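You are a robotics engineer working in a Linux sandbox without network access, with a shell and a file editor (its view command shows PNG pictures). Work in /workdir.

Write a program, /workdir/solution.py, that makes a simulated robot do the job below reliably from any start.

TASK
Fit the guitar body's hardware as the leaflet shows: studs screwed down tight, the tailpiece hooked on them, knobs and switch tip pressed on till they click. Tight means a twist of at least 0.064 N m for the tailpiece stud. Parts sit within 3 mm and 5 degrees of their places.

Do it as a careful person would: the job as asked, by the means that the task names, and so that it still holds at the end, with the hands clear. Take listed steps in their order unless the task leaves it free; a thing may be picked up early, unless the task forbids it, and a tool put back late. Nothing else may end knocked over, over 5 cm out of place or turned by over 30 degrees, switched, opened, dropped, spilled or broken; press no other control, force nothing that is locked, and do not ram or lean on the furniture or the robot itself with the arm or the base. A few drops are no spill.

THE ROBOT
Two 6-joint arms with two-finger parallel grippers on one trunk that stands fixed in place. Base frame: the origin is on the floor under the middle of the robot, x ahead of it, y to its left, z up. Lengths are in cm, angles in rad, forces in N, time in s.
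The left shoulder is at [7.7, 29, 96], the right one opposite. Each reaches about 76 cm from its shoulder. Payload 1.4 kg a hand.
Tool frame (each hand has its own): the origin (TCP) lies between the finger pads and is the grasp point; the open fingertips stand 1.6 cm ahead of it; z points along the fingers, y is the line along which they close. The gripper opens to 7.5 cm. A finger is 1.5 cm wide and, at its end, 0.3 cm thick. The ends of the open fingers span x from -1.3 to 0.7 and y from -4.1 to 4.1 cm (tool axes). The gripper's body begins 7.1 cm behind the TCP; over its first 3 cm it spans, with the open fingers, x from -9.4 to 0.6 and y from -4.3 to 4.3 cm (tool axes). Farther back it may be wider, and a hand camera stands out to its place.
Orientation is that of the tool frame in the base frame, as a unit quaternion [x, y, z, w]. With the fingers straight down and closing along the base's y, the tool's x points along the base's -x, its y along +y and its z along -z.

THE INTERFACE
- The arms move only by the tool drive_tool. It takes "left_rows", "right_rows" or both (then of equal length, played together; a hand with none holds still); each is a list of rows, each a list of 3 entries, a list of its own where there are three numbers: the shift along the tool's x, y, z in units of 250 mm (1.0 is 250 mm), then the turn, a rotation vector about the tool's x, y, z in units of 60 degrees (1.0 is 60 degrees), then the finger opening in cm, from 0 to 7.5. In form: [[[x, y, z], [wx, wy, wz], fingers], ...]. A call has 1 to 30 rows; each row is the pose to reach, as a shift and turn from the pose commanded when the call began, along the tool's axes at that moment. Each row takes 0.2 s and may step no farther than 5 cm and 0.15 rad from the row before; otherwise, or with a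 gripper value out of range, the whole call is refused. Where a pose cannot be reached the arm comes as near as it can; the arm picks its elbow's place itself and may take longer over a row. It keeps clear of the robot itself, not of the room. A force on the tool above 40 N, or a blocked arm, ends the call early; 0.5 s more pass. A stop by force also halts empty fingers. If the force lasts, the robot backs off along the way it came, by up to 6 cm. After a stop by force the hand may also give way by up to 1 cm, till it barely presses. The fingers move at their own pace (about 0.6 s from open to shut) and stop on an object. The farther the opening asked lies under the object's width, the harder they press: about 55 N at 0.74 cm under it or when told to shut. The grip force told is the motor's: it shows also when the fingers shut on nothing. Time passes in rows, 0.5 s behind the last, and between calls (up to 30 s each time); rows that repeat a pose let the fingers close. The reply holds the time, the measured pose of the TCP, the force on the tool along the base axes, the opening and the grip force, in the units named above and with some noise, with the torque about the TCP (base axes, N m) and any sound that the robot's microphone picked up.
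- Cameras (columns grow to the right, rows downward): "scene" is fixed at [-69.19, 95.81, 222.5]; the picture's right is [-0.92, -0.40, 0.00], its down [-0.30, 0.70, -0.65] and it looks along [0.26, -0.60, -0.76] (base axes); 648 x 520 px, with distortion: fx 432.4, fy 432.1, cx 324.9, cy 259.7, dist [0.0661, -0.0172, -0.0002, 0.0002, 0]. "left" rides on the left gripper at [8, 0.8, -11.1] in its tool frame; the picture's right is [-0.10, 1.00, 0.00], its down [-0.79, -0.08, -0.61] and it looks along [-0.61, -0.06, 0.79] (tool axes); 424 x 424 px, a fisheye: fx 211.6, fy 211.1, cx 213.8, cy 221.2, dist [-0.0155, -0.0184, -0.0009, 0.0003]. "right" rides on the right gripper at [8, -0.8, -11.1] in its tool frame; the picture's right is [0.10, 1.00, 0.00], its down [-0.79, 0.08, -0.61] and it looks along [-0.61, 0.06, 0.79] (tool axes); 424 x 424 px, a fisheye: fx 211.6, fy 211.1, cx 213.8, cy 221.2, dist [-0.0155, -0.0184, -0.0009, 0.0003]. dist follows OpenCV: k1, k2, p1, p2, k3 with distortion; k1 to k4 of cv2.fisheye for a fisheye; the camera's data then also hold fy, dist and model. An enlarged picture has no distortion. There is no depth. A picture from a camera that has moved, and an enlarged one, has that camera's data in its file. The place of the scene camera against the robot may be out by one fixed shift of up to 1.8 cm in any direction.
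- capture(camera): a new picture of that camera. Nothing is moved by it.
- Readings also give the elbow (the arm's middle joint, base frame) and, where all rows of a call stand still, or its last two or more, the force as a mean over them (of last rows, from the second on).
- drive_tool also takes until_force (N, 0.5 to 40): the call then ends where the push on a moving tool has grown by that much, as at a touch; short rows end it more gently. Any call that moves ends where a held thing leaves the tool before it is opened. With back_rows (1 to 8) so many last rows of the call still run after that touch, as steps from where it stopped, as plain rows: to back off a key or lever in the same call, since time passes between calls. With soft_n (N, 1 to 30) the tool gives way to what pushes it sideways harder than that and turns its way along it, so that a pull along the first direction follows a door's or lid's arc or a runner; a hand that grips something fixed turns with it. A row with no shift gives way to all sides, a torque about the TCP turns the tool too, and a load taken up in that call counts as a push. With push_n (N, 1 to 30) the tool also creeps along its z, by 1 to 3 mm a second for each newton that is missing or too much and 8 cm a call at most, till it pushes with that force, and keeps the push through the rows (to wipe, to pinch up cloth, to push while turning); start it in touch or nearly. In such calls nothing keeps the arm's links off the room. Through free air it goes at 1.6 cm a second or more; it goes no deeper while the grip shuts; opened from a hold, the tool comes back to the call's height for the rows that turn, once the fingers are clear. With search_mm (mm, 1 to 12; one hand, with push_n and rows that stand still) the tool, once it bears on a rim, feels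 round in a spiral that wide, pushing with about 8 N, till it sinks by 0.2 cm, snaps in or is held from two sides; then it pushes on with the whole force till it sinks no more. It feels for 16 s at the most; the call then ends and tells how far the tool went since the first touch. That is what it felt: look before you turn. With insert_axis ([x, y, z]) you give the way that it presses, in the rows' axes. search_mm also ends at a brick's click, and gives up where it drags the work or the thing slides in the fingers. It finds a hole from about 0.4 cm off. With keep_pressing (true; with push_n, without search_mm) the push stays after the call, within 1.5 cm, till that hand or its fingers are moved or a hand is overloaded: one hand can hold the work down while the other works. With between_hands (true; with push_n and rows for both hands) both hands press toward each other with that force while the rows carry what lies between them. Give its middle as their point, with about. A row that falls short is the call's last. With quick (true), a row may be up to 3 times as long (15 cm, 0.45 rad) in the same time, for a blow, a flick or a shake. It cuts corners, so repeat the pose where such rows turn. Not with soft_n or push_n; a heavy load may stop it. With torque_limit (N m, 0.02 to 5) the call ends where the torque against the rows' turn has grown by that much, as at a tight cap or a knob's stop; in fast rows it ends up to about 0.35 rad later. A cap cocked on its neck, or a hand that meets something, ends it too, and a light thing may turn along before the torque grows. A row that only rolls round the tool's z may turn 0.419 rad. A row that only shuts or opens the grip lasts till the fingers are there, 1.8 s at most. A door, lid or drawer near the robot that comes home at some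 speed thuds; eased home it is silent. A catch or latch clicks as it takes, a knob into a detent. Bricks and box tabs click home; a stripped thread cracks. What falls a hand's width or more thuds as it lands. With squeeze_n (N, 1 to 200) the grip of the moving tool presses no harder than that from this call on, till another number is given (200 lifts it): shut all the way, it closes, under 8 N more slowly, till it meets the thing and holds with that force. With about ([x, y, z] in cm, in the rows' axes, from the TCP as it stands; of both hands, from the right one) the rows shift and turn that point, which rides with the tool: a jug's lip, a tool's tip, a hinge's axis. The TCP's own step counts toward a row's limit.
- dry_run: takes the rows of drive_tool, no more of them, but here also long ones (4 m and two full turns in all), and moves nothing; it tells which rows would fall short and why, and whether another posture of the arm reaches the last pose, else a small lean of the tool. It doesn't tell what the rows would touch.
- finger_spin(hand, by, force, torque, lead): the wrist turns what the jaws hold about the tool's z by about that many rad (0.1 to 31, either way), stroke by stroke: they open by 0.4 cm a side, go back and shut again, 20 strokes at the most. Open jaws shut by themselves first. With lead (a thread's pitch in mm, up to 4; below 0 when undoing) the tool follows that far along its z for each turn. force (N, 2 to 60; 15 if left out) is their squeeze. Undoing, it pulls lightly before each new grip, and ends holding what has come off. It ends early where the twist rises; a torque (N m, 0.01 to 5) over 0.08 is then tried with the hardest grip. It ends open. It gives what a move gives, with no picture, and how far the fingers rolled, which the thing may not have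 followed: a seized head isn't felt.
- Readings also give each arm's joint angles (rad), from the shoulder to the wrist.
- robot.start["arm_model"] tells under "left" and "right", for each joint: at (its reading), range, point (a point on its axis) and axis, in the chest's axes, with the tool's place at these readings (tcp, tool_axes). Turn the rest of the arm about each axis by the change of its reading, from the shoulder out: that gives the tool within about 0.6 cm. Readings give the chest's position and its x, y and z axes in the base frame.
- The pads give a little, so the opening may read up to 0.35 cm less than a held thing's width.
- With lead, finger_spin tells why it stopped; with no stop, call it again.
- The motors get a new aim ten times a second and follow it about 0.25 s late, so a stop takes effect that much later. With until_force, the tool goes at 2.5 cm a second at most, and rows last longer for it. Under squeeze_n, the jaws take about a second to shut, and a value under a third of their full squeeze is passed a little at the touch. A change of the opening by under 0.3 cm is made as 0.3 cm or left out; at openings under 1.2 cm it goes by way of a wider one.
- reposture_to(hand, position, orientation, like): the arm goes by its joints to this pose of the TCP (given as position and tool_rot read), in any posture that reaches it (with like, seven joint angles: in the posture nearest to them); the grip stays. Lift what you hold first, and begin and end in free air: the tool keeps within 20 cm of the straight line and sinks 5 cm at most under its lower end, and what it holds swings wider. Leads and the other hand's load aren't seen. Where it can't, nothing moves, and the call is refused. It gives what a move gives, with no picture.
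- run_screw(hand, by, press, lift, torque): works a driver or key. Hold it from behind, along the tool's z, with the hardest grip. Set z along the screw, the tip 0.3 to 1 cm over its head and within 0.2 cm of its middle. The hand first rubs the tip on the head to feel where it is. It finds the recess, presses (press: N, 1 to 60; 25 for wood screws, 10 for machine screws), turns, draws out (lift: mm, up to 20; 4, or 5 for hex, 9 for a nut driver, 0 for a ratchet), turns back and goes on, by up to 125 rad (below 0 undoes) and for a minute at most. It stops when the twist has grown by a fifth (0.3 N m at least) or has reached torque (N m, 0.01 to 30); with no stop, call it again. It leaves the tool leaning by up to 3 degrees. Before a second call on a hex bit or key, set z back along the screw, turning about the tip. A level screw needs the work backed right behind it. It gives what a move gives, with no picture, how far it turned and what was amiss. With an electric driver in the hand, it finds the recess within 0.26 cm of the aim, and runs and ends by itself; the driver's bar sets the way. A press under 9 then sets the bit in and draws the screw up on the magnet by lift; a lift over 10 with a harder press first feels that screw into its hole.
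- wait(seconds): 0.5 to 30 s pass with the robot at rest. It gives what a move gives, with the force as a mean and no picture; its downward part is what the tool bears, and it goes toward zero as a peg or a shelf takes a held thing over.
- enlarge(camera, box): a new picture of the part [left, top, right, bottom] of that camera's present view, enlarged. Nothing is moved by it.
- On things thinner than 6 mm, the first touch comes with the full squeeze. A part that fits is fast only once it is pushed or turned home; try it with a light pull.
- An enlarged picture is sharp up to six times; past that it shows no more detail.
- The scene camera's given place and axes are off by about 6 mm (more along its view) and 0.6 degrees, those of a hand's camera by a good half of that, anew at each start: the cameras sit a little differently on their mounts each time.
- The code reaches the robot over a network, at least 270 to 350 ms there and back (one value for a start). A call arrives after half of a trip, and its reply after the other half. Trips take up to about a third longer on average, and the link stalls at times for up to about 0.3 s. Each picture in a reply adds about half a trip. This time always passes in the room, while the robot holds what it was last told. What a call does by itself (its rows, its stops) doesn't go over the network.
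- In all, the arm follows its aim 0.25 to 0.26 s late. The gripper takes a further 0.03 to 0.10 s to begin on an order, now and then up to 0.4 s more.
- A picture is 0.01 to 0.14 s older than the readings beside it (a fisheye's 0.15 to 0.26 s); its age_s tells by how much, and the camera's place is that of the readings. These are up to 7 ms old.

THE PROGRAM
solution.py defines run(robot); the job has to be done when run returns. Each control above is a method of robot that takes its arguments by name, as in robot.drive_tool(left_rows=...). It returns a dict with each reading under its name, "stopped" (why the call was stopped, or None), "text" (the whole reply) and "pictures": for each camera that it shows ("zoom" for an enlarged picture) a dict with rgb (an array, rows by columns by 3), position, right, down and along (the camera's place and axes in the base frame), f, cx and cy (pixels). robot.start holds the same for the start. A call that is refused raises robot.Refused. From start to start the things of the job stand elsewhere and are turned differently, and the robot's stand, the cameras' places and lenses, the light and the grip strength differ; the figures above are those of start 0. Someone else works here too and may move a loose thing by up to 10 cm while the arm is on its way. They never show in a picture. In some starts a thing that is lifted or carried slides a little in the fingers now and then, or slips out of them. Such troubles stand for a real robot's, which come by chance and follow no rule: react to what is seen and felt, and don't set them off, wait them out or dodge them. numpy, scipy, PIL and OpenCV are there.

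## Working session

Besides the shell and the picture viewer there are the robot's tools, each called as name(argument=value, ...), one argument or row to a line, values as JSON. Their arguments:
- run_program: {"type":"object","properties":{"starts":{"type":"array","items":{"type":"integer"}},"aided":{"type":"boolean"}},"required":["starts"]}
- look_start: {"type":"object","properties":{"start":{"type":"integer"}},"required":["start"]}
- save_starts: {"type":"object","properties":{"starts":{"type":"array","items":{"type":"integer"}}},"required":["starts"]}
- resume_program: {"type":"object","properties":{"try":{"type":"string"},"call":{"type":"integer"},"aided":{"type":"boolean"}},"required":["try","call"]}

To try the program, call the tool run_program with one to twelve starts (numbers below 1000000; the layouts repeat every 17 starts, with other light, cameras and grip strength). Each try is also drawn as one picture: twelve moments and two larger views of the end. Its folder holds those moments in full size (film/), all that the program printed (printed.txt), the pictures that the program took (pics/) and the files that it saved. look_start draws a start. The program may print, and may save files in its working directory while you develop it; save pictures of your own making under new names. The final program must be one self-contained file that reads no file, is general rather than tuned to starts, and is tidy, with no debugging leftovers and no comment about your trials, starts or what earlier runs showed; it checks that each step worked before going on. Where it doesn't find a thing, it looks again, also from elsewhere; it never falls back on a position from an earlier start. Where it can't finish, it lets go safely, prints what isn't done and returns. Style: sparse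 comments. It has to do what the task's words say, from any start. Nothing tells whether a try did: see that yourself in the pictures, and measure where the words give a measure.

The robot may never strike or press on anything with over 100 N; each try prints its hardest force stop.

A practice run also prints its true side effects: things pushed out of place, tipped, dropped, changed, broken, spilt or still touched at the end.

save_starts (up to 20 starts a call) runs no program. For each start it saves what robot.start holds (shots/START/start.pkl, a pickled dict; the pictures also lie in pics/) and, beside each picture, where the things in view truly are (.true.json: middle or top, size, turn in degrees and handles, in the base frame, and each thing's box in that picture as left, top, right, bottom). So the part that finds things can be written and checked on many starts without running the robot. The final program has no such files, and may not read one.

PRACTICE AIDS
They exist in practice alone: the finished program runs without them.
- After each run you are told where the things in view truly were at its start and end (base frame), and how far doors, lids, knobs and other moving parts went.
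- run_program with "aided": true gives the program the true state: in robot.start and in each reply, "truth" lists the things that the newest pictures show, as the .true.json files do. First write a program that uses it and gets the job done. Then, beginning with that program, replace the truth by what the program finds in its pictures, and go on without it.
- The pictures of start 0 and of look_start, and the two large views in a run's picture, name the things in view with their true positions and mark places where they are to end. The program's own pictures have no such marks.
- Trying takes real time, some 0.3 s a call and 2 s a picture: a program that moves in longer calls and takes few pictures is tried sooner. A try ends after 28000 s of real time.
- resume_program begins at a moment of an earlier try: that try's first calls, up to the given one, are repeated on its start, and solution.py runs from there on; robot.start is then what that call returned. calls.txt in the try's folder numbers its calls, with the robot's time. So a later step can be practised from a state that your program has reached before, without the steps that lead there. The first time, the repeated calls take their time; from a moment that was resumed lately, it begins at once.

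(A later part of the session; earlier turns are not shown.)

```bash
cd /workdir && wc -l src/* && cat src/a_geom.py src/e_chain.py src/f_arm.py
```

```text
  106 src/a_geom.py
  128 src/b_shape.py
   61 src/c_body.py
  163 src/d_shot.py
  145 src/e_chain.py
  205 src/f_arm.py
   24 src/g_sight.py
  119 src/h_parts.py
  113 src/i_relief.py
  153 src/j_bench.py
  159 src/k_find.py
  114 src/l_plan.py
  279 src/m_work.py
 1769 total
"""Fits the hardware of a guitar body with two soft arms and their hand cameras.

Everything is planned in the body's frame (cm): z is up and zero on the body's top face,
y runs from the neck to the tail.
"""
import copy
from contextlib import suppress

import cv2
import numpy as np
from scipy.interpolate import CubicSpline
from scipy.spatial.transform import Rotation

inv, norm = np.linalg.inv, np.linalg.norm
X, Y, Z = np.eye(3)
DOWN = np.diag([-1.0, 1.0, -1.0])


class Trouble(Exception):
    """A step went wrong and may be tried again."""


class Hopeless(Exception):
    """A step can't be done."""


# ---------------------------------------------------------------- geometry

def rot(v):
    return cv2.Rodrigues(np.asarray(v, float))[0]


def turn(axis, degrees):
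    a, K = np.radians(degrees)[..., None, None], np.cross(np.eye(3), axis)
    return np.eye(3) + np.sin(a) * K + (1 - np.cos(a)) * K @ K


def log(R):
    return Rotation.from_matrix(R).as_rotvec()


def unit(v):
    v = np.asarray(v, float)
    return v / np.maximum(norm(v, axis=-1, keepdims=True), 1e-12)


def pose(p=(0, 0, 0), R=np.eye(3)):
    T = np.zeros(np.broadcast_shapes(np.shape(p)[:-1], R.shape[:-2]) + (4, 4))
    T[..., :3, :3], T[..., :3, 3], T[..., 3, 3] = R, p, 1
    return T


def raised(T, height):
    return pose(np.multiply.outer(height, Z)) @ T


def apply(T, P):
    return np.asarray(P, float) @ T[:3, :3].T + T[:3, 3]


def placed(T, points):
    """The same points under each of many poses."""
    return points @ np.swapaxes(T[..., :3, :3], -1, -2) + T[..., None, :3, 3]


def moved(T, x, pivot=None):
    """T shifted by x[:3] and turned by x[3:] about the pivot, both in outer axes."""
    c = T[:3, 3] if pivot is None else pivot
    R = rot(x[3:])
    return pose(c + R @ (T[:3, 3] - c) + x[:3], R @ T[:3, :3])


def gap(A, B):
    """The shift and turn that take pose A to pose B."""
    return np.r_[B[:3, 3] - A[:3, 3], log(B[:3, :3] @ A[:3, :3].T)]


def swing(a, b):
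    """The smallest rotation that takes direction a to direction b."""
    c = np.cross(a, b)
    if norm(c) < 1e-9:
        return np.eye(3) if np.dot(a, b) > 0 else rot(np.pi * unit(np.cross(a, [1, 2, 3])))
    return rot(unit(c) * np.arctan2(norm(c), np.dot(a, b)))


def angle(a, b):
    return np.degrees(np.arccos(np.clip((unit(a) * unit(b)).sum(-1), -1, 1)))


def heading(v):
    return np.degrees(np.arctan2(v[1], v[0]))


def level(degrees):
    return turn(Z, degrees) @ X


def grid(low, high, step, z):
    x, y = np.meshgrid(np.arange(low[0], high[0], step), np.arange(low[1], high[1], step), indexing='ij')
    return np.stack([x, y, np.full_like(x, z, float)], -1)


def combinations(*values):
    return [v.ravel() for v in np.meshgrid(*values, indexing='ij')]


# ---------------------------------------------------------------- kinematics

JOINTS = [0, 1, 3, 4, 5, 6]


def lever(r):
    """Carries a shift and turn over to a point that lies r farther on."""
    M = np.eye(6)
    M[:3, 3:] = np.cross(np.eye(3), r).T
    return M


def frame(columns, p=(0, 0, 0)):
    return pose(p, Rotation.from_matrix(np.array(columns, float).T).as_matrix())


class Chain:
    """An arm as the robot itself reckons it."""

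    MASSES = np.array([1.47, 0.98, 0.47, 0.4, 0.7])

    def __init__(self, model, chest):
        self.zero, self.range = np.array(model['at'])[JOINTS], np.array(model['range'])[JOINTS]
        self.points, self.axes = np.array(model['point'])[JOINTS] + chest, unit(model['axis'])[JOINTS]
        self.home = frame(model['tool_axes'], np.array(model['tcp']) + chest)

    def forward(self, q):
        """The tool's pose, its Jacobian and the torques of gravity."""
        R, t, axes, points = np.eye(3), np.zeros(3), np.zeros((6, 3)), np.zeros((6, 3))
        for i in range(6):
            axes[i], points[i] = R @ self.axes[i], R @ self.points[i] + t
            R = R @ rot(self.axes[i] * (q[i] - self.zero[i]))
            t = points[i] - R @ self.points[i]
        T = pose(t, R) @ self.home
        centres = np.vstack([(points[1:-1] + points[2:]) / 2, points[5] + T[:3, :3] @ [1, 0, 3]])
        moments = np.cumsum((self.MASSES[:, None] * centres)[::-1], 0)[::-1]
        moments -= np.cumsum(self.MASSES[::-1])[::-1, None] * points[1:]
        gravity = np.r_[0, 0.0981 * (axes[1:, 1] * moments[:, 0] - axes[1:, 0] * moments[:, 1])]
        return T, np.vstack([np.cross(axes, T[:3, 3] - points).T, axes.T]), gravity

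    def tool(self, q):
        T = np.eye(4)
        for i in range(6):
            R = turn(self.axes[i], np.degrees(q[..., i] - self.zero[i]))
            T = T @ pose(self.points[i] - R @ self.points[i], R)
        return T @ self.home

    def apart(self, q, points):
        """How far the hand is from the robot's own shelf and the foot of this arm."""
        P = placed(self.tool(q), points)
        shelf = norm(np.maximum(abs(P - [0, 0, 82]) - [15.3, 40.6, 2.5], 0), axis=-1)
        foot = np.hypot(norm(P[..., :2] - self.points[0, :2], axis=-1), np.maximum(abs(P[..., 2] - 90) - 8, 0)) - 4
        return np.minimum(shelf, foot).min(-1)

    def postures(self, T):
        """Elbow-up joint angles for many poses at once; one out of reach gets a straight elbow."""
        x, z = T[..., :3, 0], T[..., :3, 2]
        wrist = T[..., :3, 3] - 4.4 * x - 16.63 * z - np.r_[self.points[0, :2], self.points[1, 2]]
        out, hand = unit(wrist * [1, 1, 0]), self.axes[0, 2]
        side = np.cross(Z, out)
        pitch = np.arctan2((z * out).sum(-1), z[..., 2]) % (2 * np.pi)
        r, h = (wrist * out).sum(-1) - 2 - 7.4 * np.sin(pitch), wrist[..., 2] - 7.4 * np.cos(pitch)
        bend = np.arccos(np.clip((r * r + h * h - 26.4 ** 2 - 25.22 ** 2) / (2 * 26.4 * 25.22), -1, 1))
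        shoulder = np.arctan2(r, h) - np.arctan2(25.22 * np.sin(bend), 26.4 + 25.22 * np.cos(bend))
        elbow, ahead = bend + 0.24, out * np.cos(pitch)[..., None] - Z * np.sin(pitch)[..., None]
        return np.stack([hand * np.arctan2(out[..., 1], out[..., 0]), shoulder, elbow, pitch - shoulder - elbow,
                         np.arccos(np.clip(hand * (z * side).sum(-1), -1, 1)),
                         -hand * np.arctan2((T[..., :3, 1] * ahead).sum(-1), (x * ahead).sum(-1))], -1)

    def room(self, q):
        """How far the joints are from their limits and the elbow from being straight."""
        return np.minimum(np.minimum(q - self.range[:, 0], self.range[:, 1] - q).min(-1), 0.4 * (q[..., 2] - 0.45))


class Calibration:
    """Learns from sightings of the body where the tool truly is at given joint readings.

    Unknown are the arm's base, its joints' offsets, their sag and backlash, and the tool's seat.
    """

    MEAN = np.r_[np.zeros(18), -0.002, -0.001, -0.0003, -0.0008, -0.001, -0.0008, np.zeros(6)]
    SPREAD = np.r_[3, 3, 0.8, 0.015, 0.015, 0.04, [0.04] * 6, 1e-6, 0.002, 0.004, 0.015, 0.02, 1e-6,
                   [0.001] * 6, [0.15] * 3, [0.008] * 3]
    NOISE = np.diag(np.r_[[0.05] * 3, [0.002] * 3] ** 2)

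    def __init__(self, chain, base):
        self.chain = chain
        self.restart(base)

    def restart(self, base):
        self.base, self.x, self.cov, self.sightings = base, self.MEAN.copy(), np.diag(self.SPREAD ** 2), []
        self.bias, self.bias_at = np.zeros(6), np.zeros(6)

    def model(self, q, way):
        x, gravity = self.x, self.chain.forward(q)[2]
        T, J, _ = self.chain.forward(q + x[6:12] + x[12:18] * gravity + x[18:24] * way)
        shoulder = apply(self.base, self.chain.points[1])
        base = moved(self.base, x[:6], shoulder)
        T = base @ T @ pose(x[24:27], rot(x[27:]))
        J = np.kron(np.eye(2), base[:3, :3]) @ J
        return T, J, np.hstack([lever(T[:3, 3] - shoulder - x[:3]), J, J * gravity, J * way, np.kron(np.eye(2), T[:3, :3])])

    def predict(self, q, way):
        """The model, with what it missed at the latest sighting if that was near."""
        T, J, _ = self.model(q, way)
        return moved(T, self.bias * np.exp(-(norm(q - self.bias_at) / 0.6) ** 2)), J

    def doubt(self, q, way):
        H = self.model(q, way)[2]
        return H @ self.cov @ H.T + 4 * self.NOISE

    def learn(self, q, way, T, info):
        weight = np.linalg.solve(np.eye(6) + info @ self.NOISE, info)
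        self.sightings = [s for s in self.sightings if norm(s[0] - q) > 0.08][-50:] + [(q, way, T, weight)]
        for _ in range(3 if len(self.sightings) < 6 else 1):
            A, b = np.diag(self.SPREAD ** -2), (self.MEAN - self.x) / self.SPREAD ** 2
            for at, moving, seen, W in self.sightings:
                guess, _, H = self.model(at, moving)
                r = gap(guess, seen)
                trust = 1 / (1 + r @ W @ r / 30) if len(self.sightings) > 5 else 1
                A, b = A + trust * H.T @ W @ H, b + trust * H.T @ W @ r
            self.cov = inv(A)
            self.x = self.x + self.cov @ b
        self.bias, self.bias_at = self.NOISE @ weight @ gap(self.model(q, way)[0], T), q

    def solve(self, T, q, way=0):
        for _ in range(25):
            guess, J = self.predict(q, way)
            step = np.linalg.lstsq(J, gap(guess, T), rcond=None)[0]
            q = q + step / max(1, abs(step).max() / 0.5)
            if abs(step).max() < 2e-5:
                return q
        return None

    def postures(self, T):
        base = moved(self.base, self.x[:6], apply(self.base, self.chain.points[1]))
        return self.chain.postures(inv(base) @ T) - self.x[6:12] - self.x[12:18] * [0, 10, 5, 1, 0, 0]

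    def posture(self, T):
        q = self.solve(T, self.postures(T))
        if q is None or self.chain.room(q) < 0.02:
            raise Trouble('a pose is out of reach')
        return q


# ---------------------------------------------------------------- arms

SLACK = np.array([6, 25, 14, 13, 13, 13]) / 1000     # half of each joint's dead band
SAG = np.array([0, -4, -1, -1, 0, 0]) / 1000         # its middle
STIFFNESS = np.array([120, 120, 120, 10, 10, 10])    # N m / rad
SUBSETS = [np.flatnonzero([k >> j & 1 for j in range(6)]) for k in range(1, 64)]


class Fingers:
    """The outline of the fingertips in the tool frame."""

    def __init__(self, width):
        self.half = width / 2

    def edges(self, eye):
        outer = np.vstack([stroke([0.62, 0.31, 1.3], [0.58, 0.72, -0.9], Y, 0.15),
                           stroke([0.59, 0.07, 1.57], [0.59, 0.25, 1.57], Z, 0.04)])
        inner = np.vstack([stroke([0.45, 0.014, 1.6], [-0.55, 0.014, 1.6], -Y, 0.2),
                           stroke([-1.1, 0.02, 1.15], [-3.4, 0.07, -1.9], -Y, 0.4)])
        return np.vstack([shifted(np.vstack([outer, inner]) if self.half - side * eye[1] > 0.5 else outer,
                                  [0, self.half]) * [1, side, 1] for side in (-1, 1)])

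    def points(self):
        """Points all over the hand, its camera and the wrist."""
        z = np.array([1.7, 1.3, 0.9, 0.45, 0, -0.6, -1.2, -2, -2.8, -3.6, -4.4, -5.2, -6])
        back, thick = np.interp(z, [-7.1, -1.2, 1.7], [-9.4, -3, -0.75]), np.interp(z, [-6, -1.2, 1.7], [1.6, 0.8, 0.3])
        finger = np.vstack([np.c_[x + 0 * z, self.half + y * thick, z] for x in (back, 0.65) for y in (0, 1)]
                           + [np.c_[x * back, self.half + thick, z][::2] for x in (0, 0.5)])
        body = [loop(rounded(10, width, 0) - [4.4, 0], z, step)[:, 0] for z, width, step in
                ((-7.1, 9, 1.2), (-10, 11, 1.5), (-14, 9, 4), (-19, 8, 4), (-26, 8, 4))]
        camera = [(x, y, z) for x, z in ((4, -10.5), (7, -10), (8.5, -10.8), (9.8, -11.8), (10.5, -14))
                  for y in np.linspace(-2.5, 2.5, 5)]
        return np.vstack([finger, finger * [1, -1, 1], camera] + body)

    def hulls(self):
        levels = [(1.62, -0.8, 0.3), (-1.15, -3.0, 0.8), (-7.2, -9.4, 4.0)]
        rings = [np.array([(x, self.half + y, z) for x in (0.66, back) for y in (0, thick)]) for z, back, thick in levels]
        fingers = [np.vstack(rings[k:k + 2]) * [1, side, 1] for k in (0, 1) for side in (-1, 1)]
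        return fingers + [np.array([(x, y, z) for x in (1.2, -9.4) for y in (-7, 7) for z in (-6.6, -16)])]


class Arm:
    def __init__(self, robot, side, base):
        self.robot, self.side, self.grip, self.held, self.heard = robot, side, 7.5, None, ''
        self.chain = Chain(robot.start['arm_model'][side], robot.start['chest position'])
        self.cal = Calibration(self.chain, base)
        self.q, self.way = np.array(robot.start[side + '_joint angles'])[JOINTS], np.zeros(6)
        self.read(robot.start)
        self.aim, self.edges = self.q.copy(), SAG + np.outer([-1, 1], SLACK)
        self.lens = robot.start['pictures'][side]
        self.mount = inv(self.chain.tool(self.q)) @ frame([self.lens[k] for k in ('right', 'down', 'along')],
                                                         self.lens['position'])

    def read(self, reply):
        q = np.array(reply[self.side + '_joint angles'])[JOINTS]
        T, J, _ = self.chain.forward(q)
        q += J[:3].T @ np.linalg.solve(J[:3] @ J[:3].T + 800 * np.eye(3), reply[self.side + '_position'] - T[:3, 3])
        self.q = q
        self.force, self.width = np.array(reply[self.side + '_force']), reply[self.side + '_gripper_width']
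        self.heard += str(reply.get('heard') or '')
        return reply

    @property
    def tool(self):
        return self.cal.predict(self.q, self.way)[0]

    @property
    def camera(self):
        return self.tool @ self.mount

    def send(self, aims, **options):
        """Commands a list of joint angles, in as many rows and calls as they need."""
        steps = [self.aim]
        for aim in aims:
            d = gap(self.chain.tool(steps[-1]), self.chain.tool(aim))
            count = max(norm(d[:3]) / 4.5, norm(d[3:]) / (0.42 if options.get('quick') else 0.135))
            steps += list(np.linspace(steps[-1], aim, int(count) + 2)[1:])
        for first in range(1, len(steps), 30):
            origin = inv(self.chain.tool(self.aim))
            shifts = [origin @ self.chain.tool(aim) for aim in steps[first:first + 30]]
            rows = [[list(D[:3, 3] / 25), list(log(D[:3, :3]) * 3 / np.pi), self.grip] for D in shifts]
            reply = self.read(self.robot.drive_tool(**{self.side + '_rows': rows}, **options))
            self.aim = steps[first:first + 30][-1]
            if 'out of reach' in reply['text']:
                self.rest()
                raise Trouble('the %s arm fell short' % self.side)
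            if reply['stopped']:
                self.aim = self.q.copy()
                break
        return reply

    def rest(self):
        """Makes the pose that the arm has the commanded one."""
        T, self.aim = self.chain.tool(self.q), self.q.copy()
        try:
            self.read(self.robot.reposture_to(hand=self.side, position=list(T[:3, 3]), like=list(np.insert(self.q, 2, 0)),
                                              orientation=list(Rotation.from_matrix(T[:3, :3]).as_quat())))
        except self.robot.Refused:
            pass

    def follow(self, path, hold=2, free=True, **options):
        """Moves freely along joint angles, each joint led by its dead band, and eases off at the end."""
        start, last, way, aims = self.q, self.q, np.zeros(6), []
        for q in path:
            moving = abs(q - last) > 0.001
            turned = np.where(moving, np.sign(q - last), way)
            lead = np.where(turned > 0, self.edges[1], np.where(turned < 0, self.edges[0], self.aim - self.q))
            if (turned != way).any():
                aims.append(last + lead - turned * 0.3 * SLACK)
            way, last = turned, np.where(moving, q, last)
            aims.append(last + lead)
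        self.way = np.where(way, way, self.way)
        reply = self.send(aims + aims[-1:] * hold + [aims[-1] - 0.5 * way * SLACK], **options)
        short = last - self.q
        if not free and not reply['stopped']:
            return reply
        if reply['stopped'] or abs(short).max() > 0.06:
            self.aim = self.q + np.clip(self.aim - self.q, *self.edges)
            raise Trouble('the %s arm was held up (%s)' % (self.side, reply['stopped']))
        stuck = abs(self.q - start) < 0.0008
        change = np.where(stuck, way * 0.002 + short * 0.4, short * 0.4)
        self.edges += np.array([way < 0, way > 0]) * np.clip(change, -0.005, 0.005)
        self.edges = np.clip(self.edges, SAG + np.outer([-2, 0.1], SLACK), SAG + np.outer([-0.1, 2], SLACK))
        return reply

    def path(self, T, step=2.5):
        """Joint angles along a straight line."""
        here = self.tool
        d, path = gap(here, T), [self.q]
        for share in np.linspace(0, 1, int(max(norm(d[:3]), 28 * norm(d[3:])) / step) + 2)[1:]:
            q = self.cal.solve(moved(here, share * d), path[-1], self.way)
            if q is not None:
                q = self.cal.solve(moved(here, share * d), q, np.where(abs(q - self.q) > 0.004, np.sign(q - self.q), self.way))
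            if q is None or self.chain.room(q) < 0:
                raise Trouble('a pose is out of reach')
            path.append(q)
        return path[1:]

    def line(self, T, step=2.5, **options):
        return self.follow(self.path(T, step), **options)

    def settle(self, T, within, point=(0, 0, 0), tries=12):
        """Nudges the joints that help most, until a point of the tool is in place.

        within holds the errors allowed: along x, y, z in cm, and about them in degrees.
        """
        within = np.r_[within[:3], np.radians(within[3:])]
        for _ in range(tries):
            here, J = self.cal.predict(self.q, self.way)
            scale = lever(here[:3, :3] @ point) / within[:, None]
            error, J = scale @ gap(here, T), scale @ J
            if norm(error) < 1:
                return True
            best = np.inf
            for joints in SUBSETS:
                A = J[:, joints]
                step = np.linalg.solve(A.T @ A + 100 * np.eye(len(joints)), A.T @ error)
                cost = norm(error - A @ step) ** 2 + norm(A * 0.0015) ** 2
                if cost < best and abs(step).min() > 0.0005:
                    best, change = cost, np.bincount(joints, step, 6)
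            if best == np.inf:
                return True
            lash = -self.cal.x[18:24] * (np.sign(change) - self.way) * (change != 0)
            self.follow([self.q + np.sign(change) * np.maximum(abs(change + lash), 0.0011)], hold=1)
        return False

    def push(self, T, force, point):
        """Bears with a force on what holds a point of the tool near the pose T."""
        q = self.path(T)[-1]
        here, J = self.cal.predict(q, self.way)
        bend = (lever(here[:3, :3] @ point) @ J)[:3].T @ force / 100 / STIFFNESS
        aim = q + SAG + bend + np.clip(3 * bend, -SLACK, SLACK)
        return self.send(list(np.linspace(self.aim, aim, 4)[1:]) + [aim] * 2)

    def relax(self):
        self.send(list(np.linspace(self.aim, self.q + SAG, 4)[1:]) + [self.q + SAG])

    def feel(self, T, within, point, tries=3):
        """Settles where something may be in the way, which must not be taken for the joints' friction."""
        edges = self.edges.copy()
        try:
            return self.settle(T, within, point, tries)
        finally:
            self.edges = edges

    def jaws(self, width, **options):
        self.grip = width
        return self.send([self.aim] * 3, **options)

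    def picture(self, at=None, span=3.0, fingers=True):
        """The whole view, or the part of it that is span cm wide about a point."""
        if at is None:
            picture = self.robot.capture(camera=self.side)['pictures'][self.side]
        else:
            whole = Shot(self.lens, self.camera)
            half = np.clip(whole.scale(at) * span / 2, 12, 130)
            u = np.clip(whole.project(at), half, whole.size - half)
            box = [int(round(v)) for v in np.r_[u - half, u + half]]
            picture = self.robot.enlarge(camera=self.side, box=box)['pictures']['zoom']
        shot = Shot(picture, self.camera)
        for hull in Fingers(self.width).hulls() if fingers else ():
            shot.block(apply(self.tool, hull), 3)
        return shot
```

```bash
cd /workdir && cat src/m_work.py && cat dev/e32.py dev/e33.py dev/hz.py dev/build.py
```

```text
# ---------------------------------------------------------------- handling

TIPS = np.array([0, 0, 1.5])


class Handler(Finder):
    def close_up(self, thing):
        return thing.centre, 1.2 + 1.2 * thing.part.shape.span

    def grab(self, thing, plan):
        part = thing.part
        self.locate(thing)
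        arm, K, opening, sound = plan.pick(thing.shunned)
        self.use(arm)
        thing.shunned.append(thing.T @ K)
        arm.jaws(opening)
        hover = 0.35 + thing.points[:, 2].max() - apply(thing.T @ K, Fingers(0).points())[:, 2].min()
        self.travel(arm, raised(thing.T @ K, hover), 1)
        close, relief = self.view(arm, self.close_up(thing))[1], self.relief(thing)
        fit = self.refit(part, thing.T, [close], looseness(thing.T, 0.25, 3), relief, 0.7)
        note('hover', self, thing, close, fit)
        if fit.all_round(close) < 0.2:
            raise Trouble('the %s is not under the hand' % part.name)
        thing.T = part.nearest(fit.T, thing.T)
        H = thing.T @ K
        arm.settle(raised(H, hover), [0.15, 0.15, 0.3, 1, 1, 2], TIPS, 3)
        arm.line(raised(H, 0.2))
        arm.feel(H, [0.08, 0.08, 0.05, 0.7, 0.7, 1.5], TIPS, 4)
        note('down', self, arm, H)
        arm.jaws(0, squeeze_n=part.squeeze)
        if arm.width < 0.6 * part.size.min():
            arm.jaws(opening)
            arm.line(raised(arm.tool, 2))
            raise Trouble('the fingers missed the %s' % part.name)
        T, arm.held, thing.arm, thing.width = thing.T, thing, arm, arm.width
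        thing.T = T
        arm.line(raised(arm.tool, 2))
        thing.G = self.squeezed(thing)
        self.regard(thing, arm.picture(*self.close_up(thing)), 0.15)
        thing.shunned.pop()

    def squeezed(self, thing):
        """The pose in the hand after the pads have centred the part and turned it flat to themselves."""
        G, part = thing.G, thing.part
        if part.round:
            ends = abs(thing.width - part.size[2]) < abs(thing.width - part.size[0]) and abs(G[1, 2]) > 0.5
            R = swing(G[:3, 2], np.sign(G[1, 2]) * Y if ends else unit(G[:3, 2] * [1, 0, 1]))
        else:
            R = swing(G[:3, 1], np.sign(G[1, 1]) * Y)
        pivot = apply(G, part.waist * Z)
        G = pose(pivot, R) @ pose(-pivot) @ G
        return pose(-part.centre(G)[1] * Y) @ G

    def regard(self, thing, shot, slack=0.05):
        """Finds the held part in the fingers, where it may have slid."""
        arm, part, T = thing.arm, thing.part, thing.T
        if arm.width < 0.6 * part.size.min():
            self.release(thing, 3)
            self.forget(thing)
        relief, prior = self.relief(), spread(arm.tool, [slack, 0.05, slack, 1.5, 25 * slack, 1.5])
        fit = self.refit(part, T, [shot], prior, relief, 3 * slack + 0.1)
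        score = fit.all_round(shot)
        note('regard', self, thing, shot, fit, score)
        if score < 0.4:
            prior, pivot = spread(arm.tool, [0.4, 0.1, 0.4, 5, 10, 5]), apply(arm.tool, 1.2 * Z)
            starts = [moved(T, np.r_[arm.tool[:3, :3] @ [x, 0, z], arm.tool[:3, 1] * a], pivot) for x, z, a in
                      zip(*combinations((-0.5, 0, 0.5), (-0.4, 0, 0.4), (-0.5, -0.25, 0, 0.25, 0.5)))]
            other = max((self.refit(part, U, [shot], prior, relief) for U in starts), key=lambda f: f.all_round(shot))
            note('regard', self, thing, shot, other, other.all_round(shot))
            if other.all_round(shot) > score + 0.08:
                fit, score = other, other.all_round(shot)
        if score > 0.2:
            thing.T = part.nearest(fit.T, T)
        square = abs(thing.G[1, 2]) < 0.12 and (part.round or abs(thing.G[1, 0]) < 0.12)
        thing.sound = square and score > 0.2

    def watch(self, thing):
        self.regard(thing, self.view(thing.arm, self.close_up(thing))[1])

    def release(self, thing, rise=2.5):
        arm = thing.arm
        T, thing.arm, arm.held = thing.T, None, None
        thing.T = T
        arm.jaws(min(max(arm.width, thing.width) + 0.9, 7.5))
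        arm.line(raised(arm.tool, rise))

    def carry(self, thing, T):
        G = thing.G
        self.travel(thing.arm, T @ inv(G), 1)
        self.watch(thing)
        if norm(gap(G, thing.G) * [1, 1, 1, 3, 3, 3]) > 0.5:
            raise Trouble('the %s slid in the fingers' % thing.part.name)

    def holding(self, thing, T):
        """The tool pose that has the held thing at T."""
        return thing.part.nearest(T, thing.T) @ inv(thing.G)

    def lay(self, thing, T):
        """Sets the held thing down on the body's top, to be taken anew."""
        arm = thing.arm
        self.carry(thing, raised(T, 1.2))
        H = self.holding(thing, T)
        H = raised(H, max(0, 0.05 - self.relief().clearance(apply(H, Fingers(arm.width + 0.9).points()), 0).min()))
        arm.line(raised(H, 0.2))
        arm.feel(H, [0.3, 0.3, 0.05, 2, 2, 5], TIPS)
        self.release(thing)
        thing.eyes, thing.shunned = [], []

    def feed(self, thing, goal, mouth, enough, depth):
        """Lowers the held part into or onto its fitting, by depth cm from the mouth if it goes."""
        arm, part = thing.arm, thing.part
        fine = np.array([0.04, 0.04, 0.07, 0.8, 0.8, 4 if part.round else 0.3])

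        def at(z, offset=0):
            return self.holding(thing, pose(offset + (z - goal[2, 3]) * Z) @ goal)

        self.carry(thing, raised(goal, mouth + 1 - goal[2, 3]))
        across = unit(arm.tool[:3, 1] * [1, 1, 0])
        for a, b in ((0, 0), (1, 0), (-1, 0), (0, 1), (0, -1), (2, 0), (-2, 0)):
            offset = 0.11 * (a * np.cross(across, Z) + b * across)
            arm.line(at(mouth + 0.3, offset))
            arm.settle(at(mouth + 0.25, offset), 2 * fine, thing.G[:3, 3], 4)
            self.watch(thing)
            if not thing.sound:
                break
            arm.settle(at(mouth + 0.15, offset), fine, thing.G[:3, 3], 8)
            for z in np.linspace(mouth - 0.1, mouth - depth, 2 + int(depth / 0.3)):
                arm.feel(at(z, offset * (z > mouth - enough)), fine * (1 if z > mouth - enough else 2), thing.G[:3, 3])
                note('feed', self, thing, goal, z)
                if thing.T[2, 3] > z + 0.2:
                    break
            for force in (3, 6):
                if thing.T[2, 3] > mouth - max(enough, depth - 0.4):
                    arm.push(at(thing.T[2, 3], offset), -force * Z, thing.G[:3, 3])
                    arm.relax()
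                    note('feed', self, thing, goal, -force)
            self.watch(thing)
            if thing.T[2, 3] < mouth - enough and norm((thing.T - goal)[:2, 3]) < 0.25:
                return self.release(thing)
            arm.line(raised(arm.tool, max(0.1, mouth + 0.3 - thing.T[2, 3])))
        thing.sound = False
        raise Trouble('the %s did not go in' % part.name)

    def hook(self, thing, goal):
        """Slides the tailpiece's slots onto the necks of the studs, gently enough not to shift the body."""
        arm, fine = thing.arm, np.array([0.04, 0.1, 0.03, 0.7, 0.4, 0.5])

        def at(y, z):
            return self.holding(thing, pose([0, y, z]) @ goal)

        self.carry(thing, pose([0, 1.7, 1.8]) @ goal)
        for z in (0, 0.07, -0.06, 0.13):
            arm.line(at(1.7, 0.3))
            arm.feel(at(1.6, z + 0.05), 2 * fine, thing.G[:3, 3], 4)
            self.watch(thing)
            arm.feel(at(1.5, z), fine, thing.G[:3, 3], 6)
            for y in (1.15, 0.8, 0.45, 0.1):
                arm.feel(at(y, z), fine, thing.G[:3, 3])
                note('feed', self, thing, goal, y)
                if thing.T[1, 3] > goal[1, 3] + y + 0.3:
                    break
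            for force in (2, 4):
                arm.push(at(thing.T[1, 3] - goal[1, 3], z), -force * Y, thing.G[:3, 3])
                note('feed', self, thing, goal, -force)
            arm.relax()
            self.watch(thing)
            if thing.T[1, 3] < goal[1, 3] + 0.15:
                return self.release(thing)
        arm.line(at(1.7, 0.2))
        thing.sound = False
        raise Trouble('the tailpiece did not go on')

    def inspect(self, arm, thing, goal):
        """How far above its goal a part sits on its fitting."""
        part, relief = thing.part, self.relief(thing)
        close = self.view(arm, self.close_up(thing))[1]
        fits = [self.refit(part, raised(goal, height), [close], spread(goal, [0.06, 0.06, 0.3, 2, 2, 1.5]), relief)
                for height in (0, 0.35, 0.7, 1.05)]
        fit = max(fits, key=lambda f: f.all_round(close))
        note('inspect', self, thing, goal, close, fit)
        if fit.all_round(close) > 0.27:
            thing.T = fit.T
            error = gap(goal, fit.T)
            if norm(error[:2]) < 0.25 and np.degrees(norm(error[3:5 if part.round else 6])) < (9 if part.round else 4):
                return error[2]
        thing.fitted = False
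        raise Trouble('the %s is not in its place' % part.name)


# ---------------------------------------------------------------- the job

class Fitter(Handler):
    def put(self, part, goal, seat):
        """Fetches a part of a kind and seats it; if that goes wrong, tries again from where things then are."""
        thing, near, plan = None, self.busy.tool[:3, 3], None
        for _ in range(16):
            try:
                if not (thing and thing.arm):
                    last, thing = thing, self.find(part, thing.centre if thing else near)
                    plan = plan if thing is last else Plan(self, thing, goal)
                    self.grab(thing, plan)
                arm, (T, final) = thing.arm, plan.place()
                if not final:
                    self.lay(thing, T)
                    continue
                seat(thing, T)
                if self.inspect(arm, thing, T) < (1.2 if part.round else 0.25):
                    thing.fitted = True
                    return thing
            except Trouble as trouble:
                print('again:', trouble)
                if thing:
                    thing.failures += 1
                    thing.eyes.append(self.busy.camera[:3, 3])
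        raise Hopeless('the %s would not go in' % part.name)

    def screw(self, thing, goal):
        """Turns a stud down, stroke by stroke, until the fingers slip on it."""
        options, relief = [], self.relief(thing)
        for arm in self.arms:
            out = heading(goal[:3, 3] - apply(arm.cal.base, arm.chain.points[1]))
            for lean in (0, 3, 6, 9, 12):
                R = turn(level(out - 90), lean) @ facing(out + np.linspace(97, -97, 10), 0)
                H = pose(goal[:3, 3] + 1.47 * Z - R @ [-0.05, 0, 1.7], R)
                options.append((np.minimum(self.strain(arm, H, 2.6, relief), 50).mean() + lean / 8, arm, H))
        _, arm, H = min(options, key=lambda o: o[0])
        self.use(arm)
        arm.jaws(2.6)
        self.travel(arm, raised(H[0], 2.2), 1)
        height, lags = self.inspect(arm, thing, goal), []
        arm.line(raised(H[0], height))
        arm.settle(raised(H[0], height), [0.12, 0.12, 0.1, 2, 2, 5], TIPS, 3)

        def stroke(poses, **options):
            path = [arm.q]
            for T in poses:
                path.append(arm.cal.solve(T, path[-1], arm.way))
            return arm.follow(path[2:], quick=True, **options)

        for _ in range(20):
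            arm.jaws(0, squeeze_n=30)
            if arm.width < 0.9:
                break
            lower = max(height - 0.068, 0)
            stroke(raised(H, np.linspace(height, lower, len(H)) - 0.08), free=False)
            lags.append(arm.q[5] - arm.aim[5])
            note('stroke', self, arm, lags)
            height = lower
            arm.jaws(2.6)
            if len(lags) > 1 and min(lags[-2:]) > np.percentile(lags, 25) + 0.009:
                break
            stroke(raised(H[::-1], height))
        arm.jaws(2.6)
        arm.line(raised(arm.tool, 2.5))
        self.inspect(arm, thing, goal)

    def press(self, thing, goal):
        """Presses on a part with shut fingers until it clicks."""
        R = facing(*combinations(range(-180, 180, 15), (-12, -6, 0)))
        H, relief = hand(apply(goal, thing.part.size * Z), R, 0), self.relief(thing)
        options = [(cost, arm, T) for arm in self.arms
                   for cost, T in zip(self.strain(arm, H, 0, relief) + 5 * abs(R[:, 2, 0]) + (arm is not self.busy), H)]
        _, arm, H = min(options, key=lambda o: o[0])
        self.use(arm)
        arm.jaws(0, squeeze_n=20)
        self.travel(arm, raised(H, 3), 1)
        height = self.inspect(arm, thing, goal)
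        arm.line(raised(H, height + 0.3))
        arm.settle(raised(H, height + 0.15), [0.06, 0.06, 0.1, 2, 2, 5], TIPS, 5)
        arm.feel(raised(H, height - 0.1), [0.06, 0.06, 0.1, 2, 2, 5], TIPS, 2)
        arm.heard = ''
        for force in (6, 12, 18, 24, 30, 36):
            arm.push(raised(H, np.clip(gap(H, arm.tool)[2], 0.1, height)), -force * Z, TIPS)
            note('press', self, arm, H, force)
            if arm.heard:
                break
        arm.relax()
        arm.line(raised(H, 3))
        self.inspect(arm, thing, goal)
def near_truth(b,th):
    ts=[t for t in b.robot.truth if 'centre' in t and t['name'].endswith(th.part.name)]
    if not ts or not hasattr(b,'B'): return ''
    t=min(ts,key=lambda t:norm(np.array(t['centre'])-b.B-th.centre)); return 'true-est %s y%d t%d'%(np.round(np.array(t['centre'])-b.B-th.centre,2),t['yaw'],t['tilt'])
def desc(H): return 'y%d t%d r%d'%(heading(np.cross(H[:3,1],Z)),np.degrees(np.arctan2(H[2,0],-H[2,2])),np.degrees(np.arcsin(H[2,1])))
def pz(th): return '%s ax h%d t%.1f'%(np.round(th.centre,2),heading(th.T[:3,2 if th.part.round else 0]),angle(th.T[:3,2],Z))
def _lead(b,close,point,part,score,T):
    if score>.3: print('  lead',part.name,'%.2f'%score,np.round(part.centre(T),1))
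def _locate(b,th,close,score,T):
    t=Thing(th.part,T); print('  locate',th.part.name,'%.2f'%score,pz(t),near_truth(b,t),'#%d'%b.robot.n); show('loc %.2f'%score,close,[(th.part.shape,T)])
def _hover(b,th,close,fit):
    print('  hover %.2f'%fit.all_round(close),np.round(deg(fit.x),2)); show('hover',close,[(th.part.shape,fit.T)])
def _regard(b,th,shot,fit,score):
    A=th.arm; d=gap(th.G,inv(A.tool)@fit.T); print('  regard %.2f w%.2f'%(score,A.width),np.round(deg(d),2),near_truth(b,Thing(th.part,fit.T)),'#%d'%b.robot.n); show('reg %.2f'%score,shot,[(th.part.shape,fit.T),(b.body,np.eye(4))])
def _sight(arm,fit,shots):
    if fit.support<.5 or norm(fit.x[:3])>.25: print('      sight %s %.2f n=%d' % (arm.side[0], fit.support, len(fit.hits)), np.round(deg(fit.x), 2))
NOTES.update(lead=_lead,locate=_locate,hover=_hover,regard=_regard,sight=_sight,
  down=lambda b,A,H: print('  down',np.round(deg(gap(H,A.tool)),2)),
  pick=lambda s,cost,arm,K,o,r: print('  pick %s %.1f %s o%.1f %s'%(arm.side[0],cost,desc(s.thing.T@K),o,'s'*int(r))))
def boot(robot):
    b=Fitter(Tap(robot))
    if 'truth' in robot.start: b.B=body_at(robot.start['truth'])
    return b
def _feed(b,th,goal,z): print('   feed %.2f'%z,np.round(deg(gap(th.part.nearest(goal,th.T),th.T)),2),'z %.2f'%th.T[2,3],np.round(th.arm.force),'#%d'%b.robot.n)
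def _inspect(b,th,goal,close,fit):
    print('  inspect %.2f'%fit.all_round(close),np.round(deg(gap(goal,fit.T)),2),near_truth(b,Thing(th.part,fit.T)),'#%d t%d'%(b.robot.n,b.robot.t)); show('insp',close,[(th.part.shape,fit.T),(b.body,np.eye(4))])
NOTES.update(feed=_feed,inspect=_inspect,stroke=lambda b,A,l: print('%.0f/%.2f'%(l[-1]*1000,b.robot.r[A.side+'_torque'][2]),end=' '),
  press=lambda b,A,H,f: print('   press',f,np.round(gap(H,A.tool)[:3],2),np.round(A.force),A.heard))
def steps(b):
    S=[]
    for c in CAVITIES: S.append(lambda c=c: b.put(PICKUP,pose(np.r_[c,-1.2]),lambda th,T: b.feed(th,T,0,.5,1.05)))
    for c in BUSHINGS:
        S.append(lambda c=c: setattr(b,'last',b.put(STUD,pose(np.r_[c,-.18]),lambda th,T: b.feed(th,T,.12,.15,.3))))
        S.append(lambda c=c: b.screw(b.last,pose(np.r_[c,-.92])))
    S.append(lambda: b.put(TAILPIECE,pose([0,8.92,.14]),b.hook))
    S.append(lambda: b.put(BRIDGE,pose([0,4.216,.7]),lambda th,T: b.feed(th,T,1.64,.5,.9)))
    for c in POTS: S.append(lambda c=c: b.put(KNOB,pose(np.r_[c,.31]),lambda th,T: b.feed(th,T,1.43,.35,.8)))
    for c in POTS: S.append(lambda c=c: b.press(min(b.things,key=lambda t:norm(t.centre[:2]-c)),pose(np.r_[c,.31])))
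    S.append(lambda: setattr(b,'last',b.put(TIP,pose(np.r_[SWITCH,.76]),lambda th,T: b.feed(th,T,1.91,.35,.8))))
    S.append(lambda: b.press(b.last,pose(np.r_[SWITCH,.76])))
    return S
def play(b,first,last=99):
    for k,s in list(enumerate(steps(b)))[first:last]:
        print('== step',k,'real %d'%(time.time()-T0)); s(); checkpoint(b,'s%d'%(k+1))
T0=time.time()
@guarded
def run(robot):
    b=boot(robot); b.survey(); print([(t.part.name,round(t.score,2)) for t in b.things]); checkpoint(b,'s0'); play(b,0,4)
# ---- dev harness
import pickle, io, time, os, sys, traceback
np.set_printoptions(precision=3, suppress=True, linewidth=170)
LOG = []
class Tap:
    def __init__(s, robot, n=0):
        s.robot, s.start, s.Refused, s.n = robot, robot.start, robot.Refused, n
        s.truth = {}; s.t = 0
    def __getattr__(s, name):
        def call(**kw):
            r = getattr(s.robot, name)(**kw); s.n += 1; LOG.append((name, kw, r)); s.t = r.get('t', s.t); s.r = r
            if 'truth' in r: s.truth = r['truth']
            extra = [l for l in r['text'].split('\n') if l and not l.startswith(('left_', 'right_', 'chest', 't:', 'left joints', 'right joints'))]
            if extra and name not in ('capture', 'enlarge'): print('   #%d' % s.n, ' | '.join(extra)[:300])
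            return r
        return call
class Pk(pickle.Pickler):
    def persistent_id(s, o):
        if isinstance(o, Tap): return 'robot'
        if isinstance(o, type) and globals().get(o.__name__) is o and o.__module__ == Tap.__module__: return 'c' + o.__name__
        for k, v in SHARED.items():
            if o is v: return 'g' + k
SHARED = {k: v for k, v in globals().items() if isinstance(v, (Solid, Part))}
def dump(o, f):
    with open(f, 'wb') as h: Pk(h).dump(o)
def load(f, robot=None):
    class Un(pickle.Unpickler):
        def persistent_load(s, k): return robot if k == 'robot' else globals()[k[1:]]
    return Un(open(f, 'rb')).load()
def checkpoint(b, name):
    dump((b.robot.n, b), name + '.ck'); print('checkpoint', name, 'call', b.robot.n, 't', b.robot.t)
def restore(robot, f):
    tap = Tap(robot); tap.n, b = load('/workdir/runs/' + f + '.ck', tap); b.body = Body(); return b
def draw(shot, items, sc=2, col=(255, 0, 255)):
    im = cv2.resize(shot.rgb[:, :, ::-1].astype(np.uint8), None, fx=sc, fy=sc, interpolation=cv2.INTER_CUBIC)
    m = cv2.resize(shot.seen, None, fx=sc, fy=sc) < .5; im[m] = im[m] * .8 + [40, 0, 0]
    for shape, T in items:
        P = apply(T, shape.edges(apply(inv(T), shot.eye))[:, 0])
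        for u in shot.project(P):
            if np.abs(u).max() < 3000: cv2.circle(im, tuple(np.round(((u + .5) * sc - .5) * 16).astype(int)), 10, col, -1, cv2.LINE_AA, 4)
    return im
def mont(ims, cols, out='/workdir/dev/m.png', labels=None):
    ims = [i.copy() for i in ims]
    for k, i in enumerate(ims): cv2.putText(i, str(labels[k] if labels else k), (3, 14), 0, .45, (0, 255, 255), 1)
    h = max(i.shape[0] for i in ims); w = max(i.shape[1] for i in ims)
    ims = [np.pad(i, ((0, h - i.shape[0]), (0, w - i.shape[1]), (0, 0))) for i in ims]
    while len(ims) % cols: ims.append(np.zeros_like(ims[0]))
    cv2.imwrite(out, np.vstack([np.hstack(ims[i:i + cols]) for i in range(0, len(ims), cols)]))
IMS = []
def show(label, shot, items=(), sc=1): IMS.append((label, draw(shot, items, sc)))
def deg(d): return np.r_[d[:3], np.degrees(d[3:])]
def guarded(f):
    def run(robot):
        try: f(robot)
        except Exception: traceback.print_exc(file=sys.stdout)
        for k in range(0, len(IMS), 20): mont([i[1] for i in IMS[k:k + 20]], 5 if len(IMS) > 12 else 4, 'show%d.png' % (k // 20), [i[0] for i in IMS[k:k + 20]])
        dump((robot.start, LOG), 'log.pkl'); dump(VIEWS, 'views.pkl')
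    return run
def truth(b, name):
    return [t for t in b.robot.truth if t['name'].endswith(name) and 'centre' in t]

VIEWS = []
NOTES = {}
def note(kind, *a):
    if kind in NOTES: NOTES[kind](*a)
def _sight(arm, fit, shots):
    print('      sight %s %.2f n=%d' % (arm.side[0], fit.support, len(fit.hits)), np.round(deg(fit.x), 2))
def _fingers(arm, fit, shots): print('      fingers %s %.2f' % (arm.side[0], fit.support), np.round(deg(fit.x), 2))
NOTES.update(sight=_sight, fingers=_fingers)
def body_at(tr):
    B = np.array([t['centre'] for t in tr if t['name'] == 'guitar body'][0]); B[2] = 78.4
    B[:2] = np.round((B[:2] - [4.5, 3]) / 5) * 5 + [4.5, 3]; B[1] += .05
    return B
import sys,glob,numpy as np
def text(extra=()):
    s=''.join(open(f).read() for f in sorted(glob.glob('/workdir/src/[a-z]_*.py')))
    if '#OUTLINE#' in s:
        O=np.load('/workdir/dev/outline.npy')
        s=s.replace('#OUTLINE#','\n'.join('    '+' '.join('(%.2f, %.2f),'%tuple(p) for p in O[i:i+6]) for i in range(0,len(O),6)))
    return s+''.join(open(f).read() for f in extra)
if __name__=='__main__':
    open('/workdir/solution.py','w').write(text(sys.argv[1:]))
```

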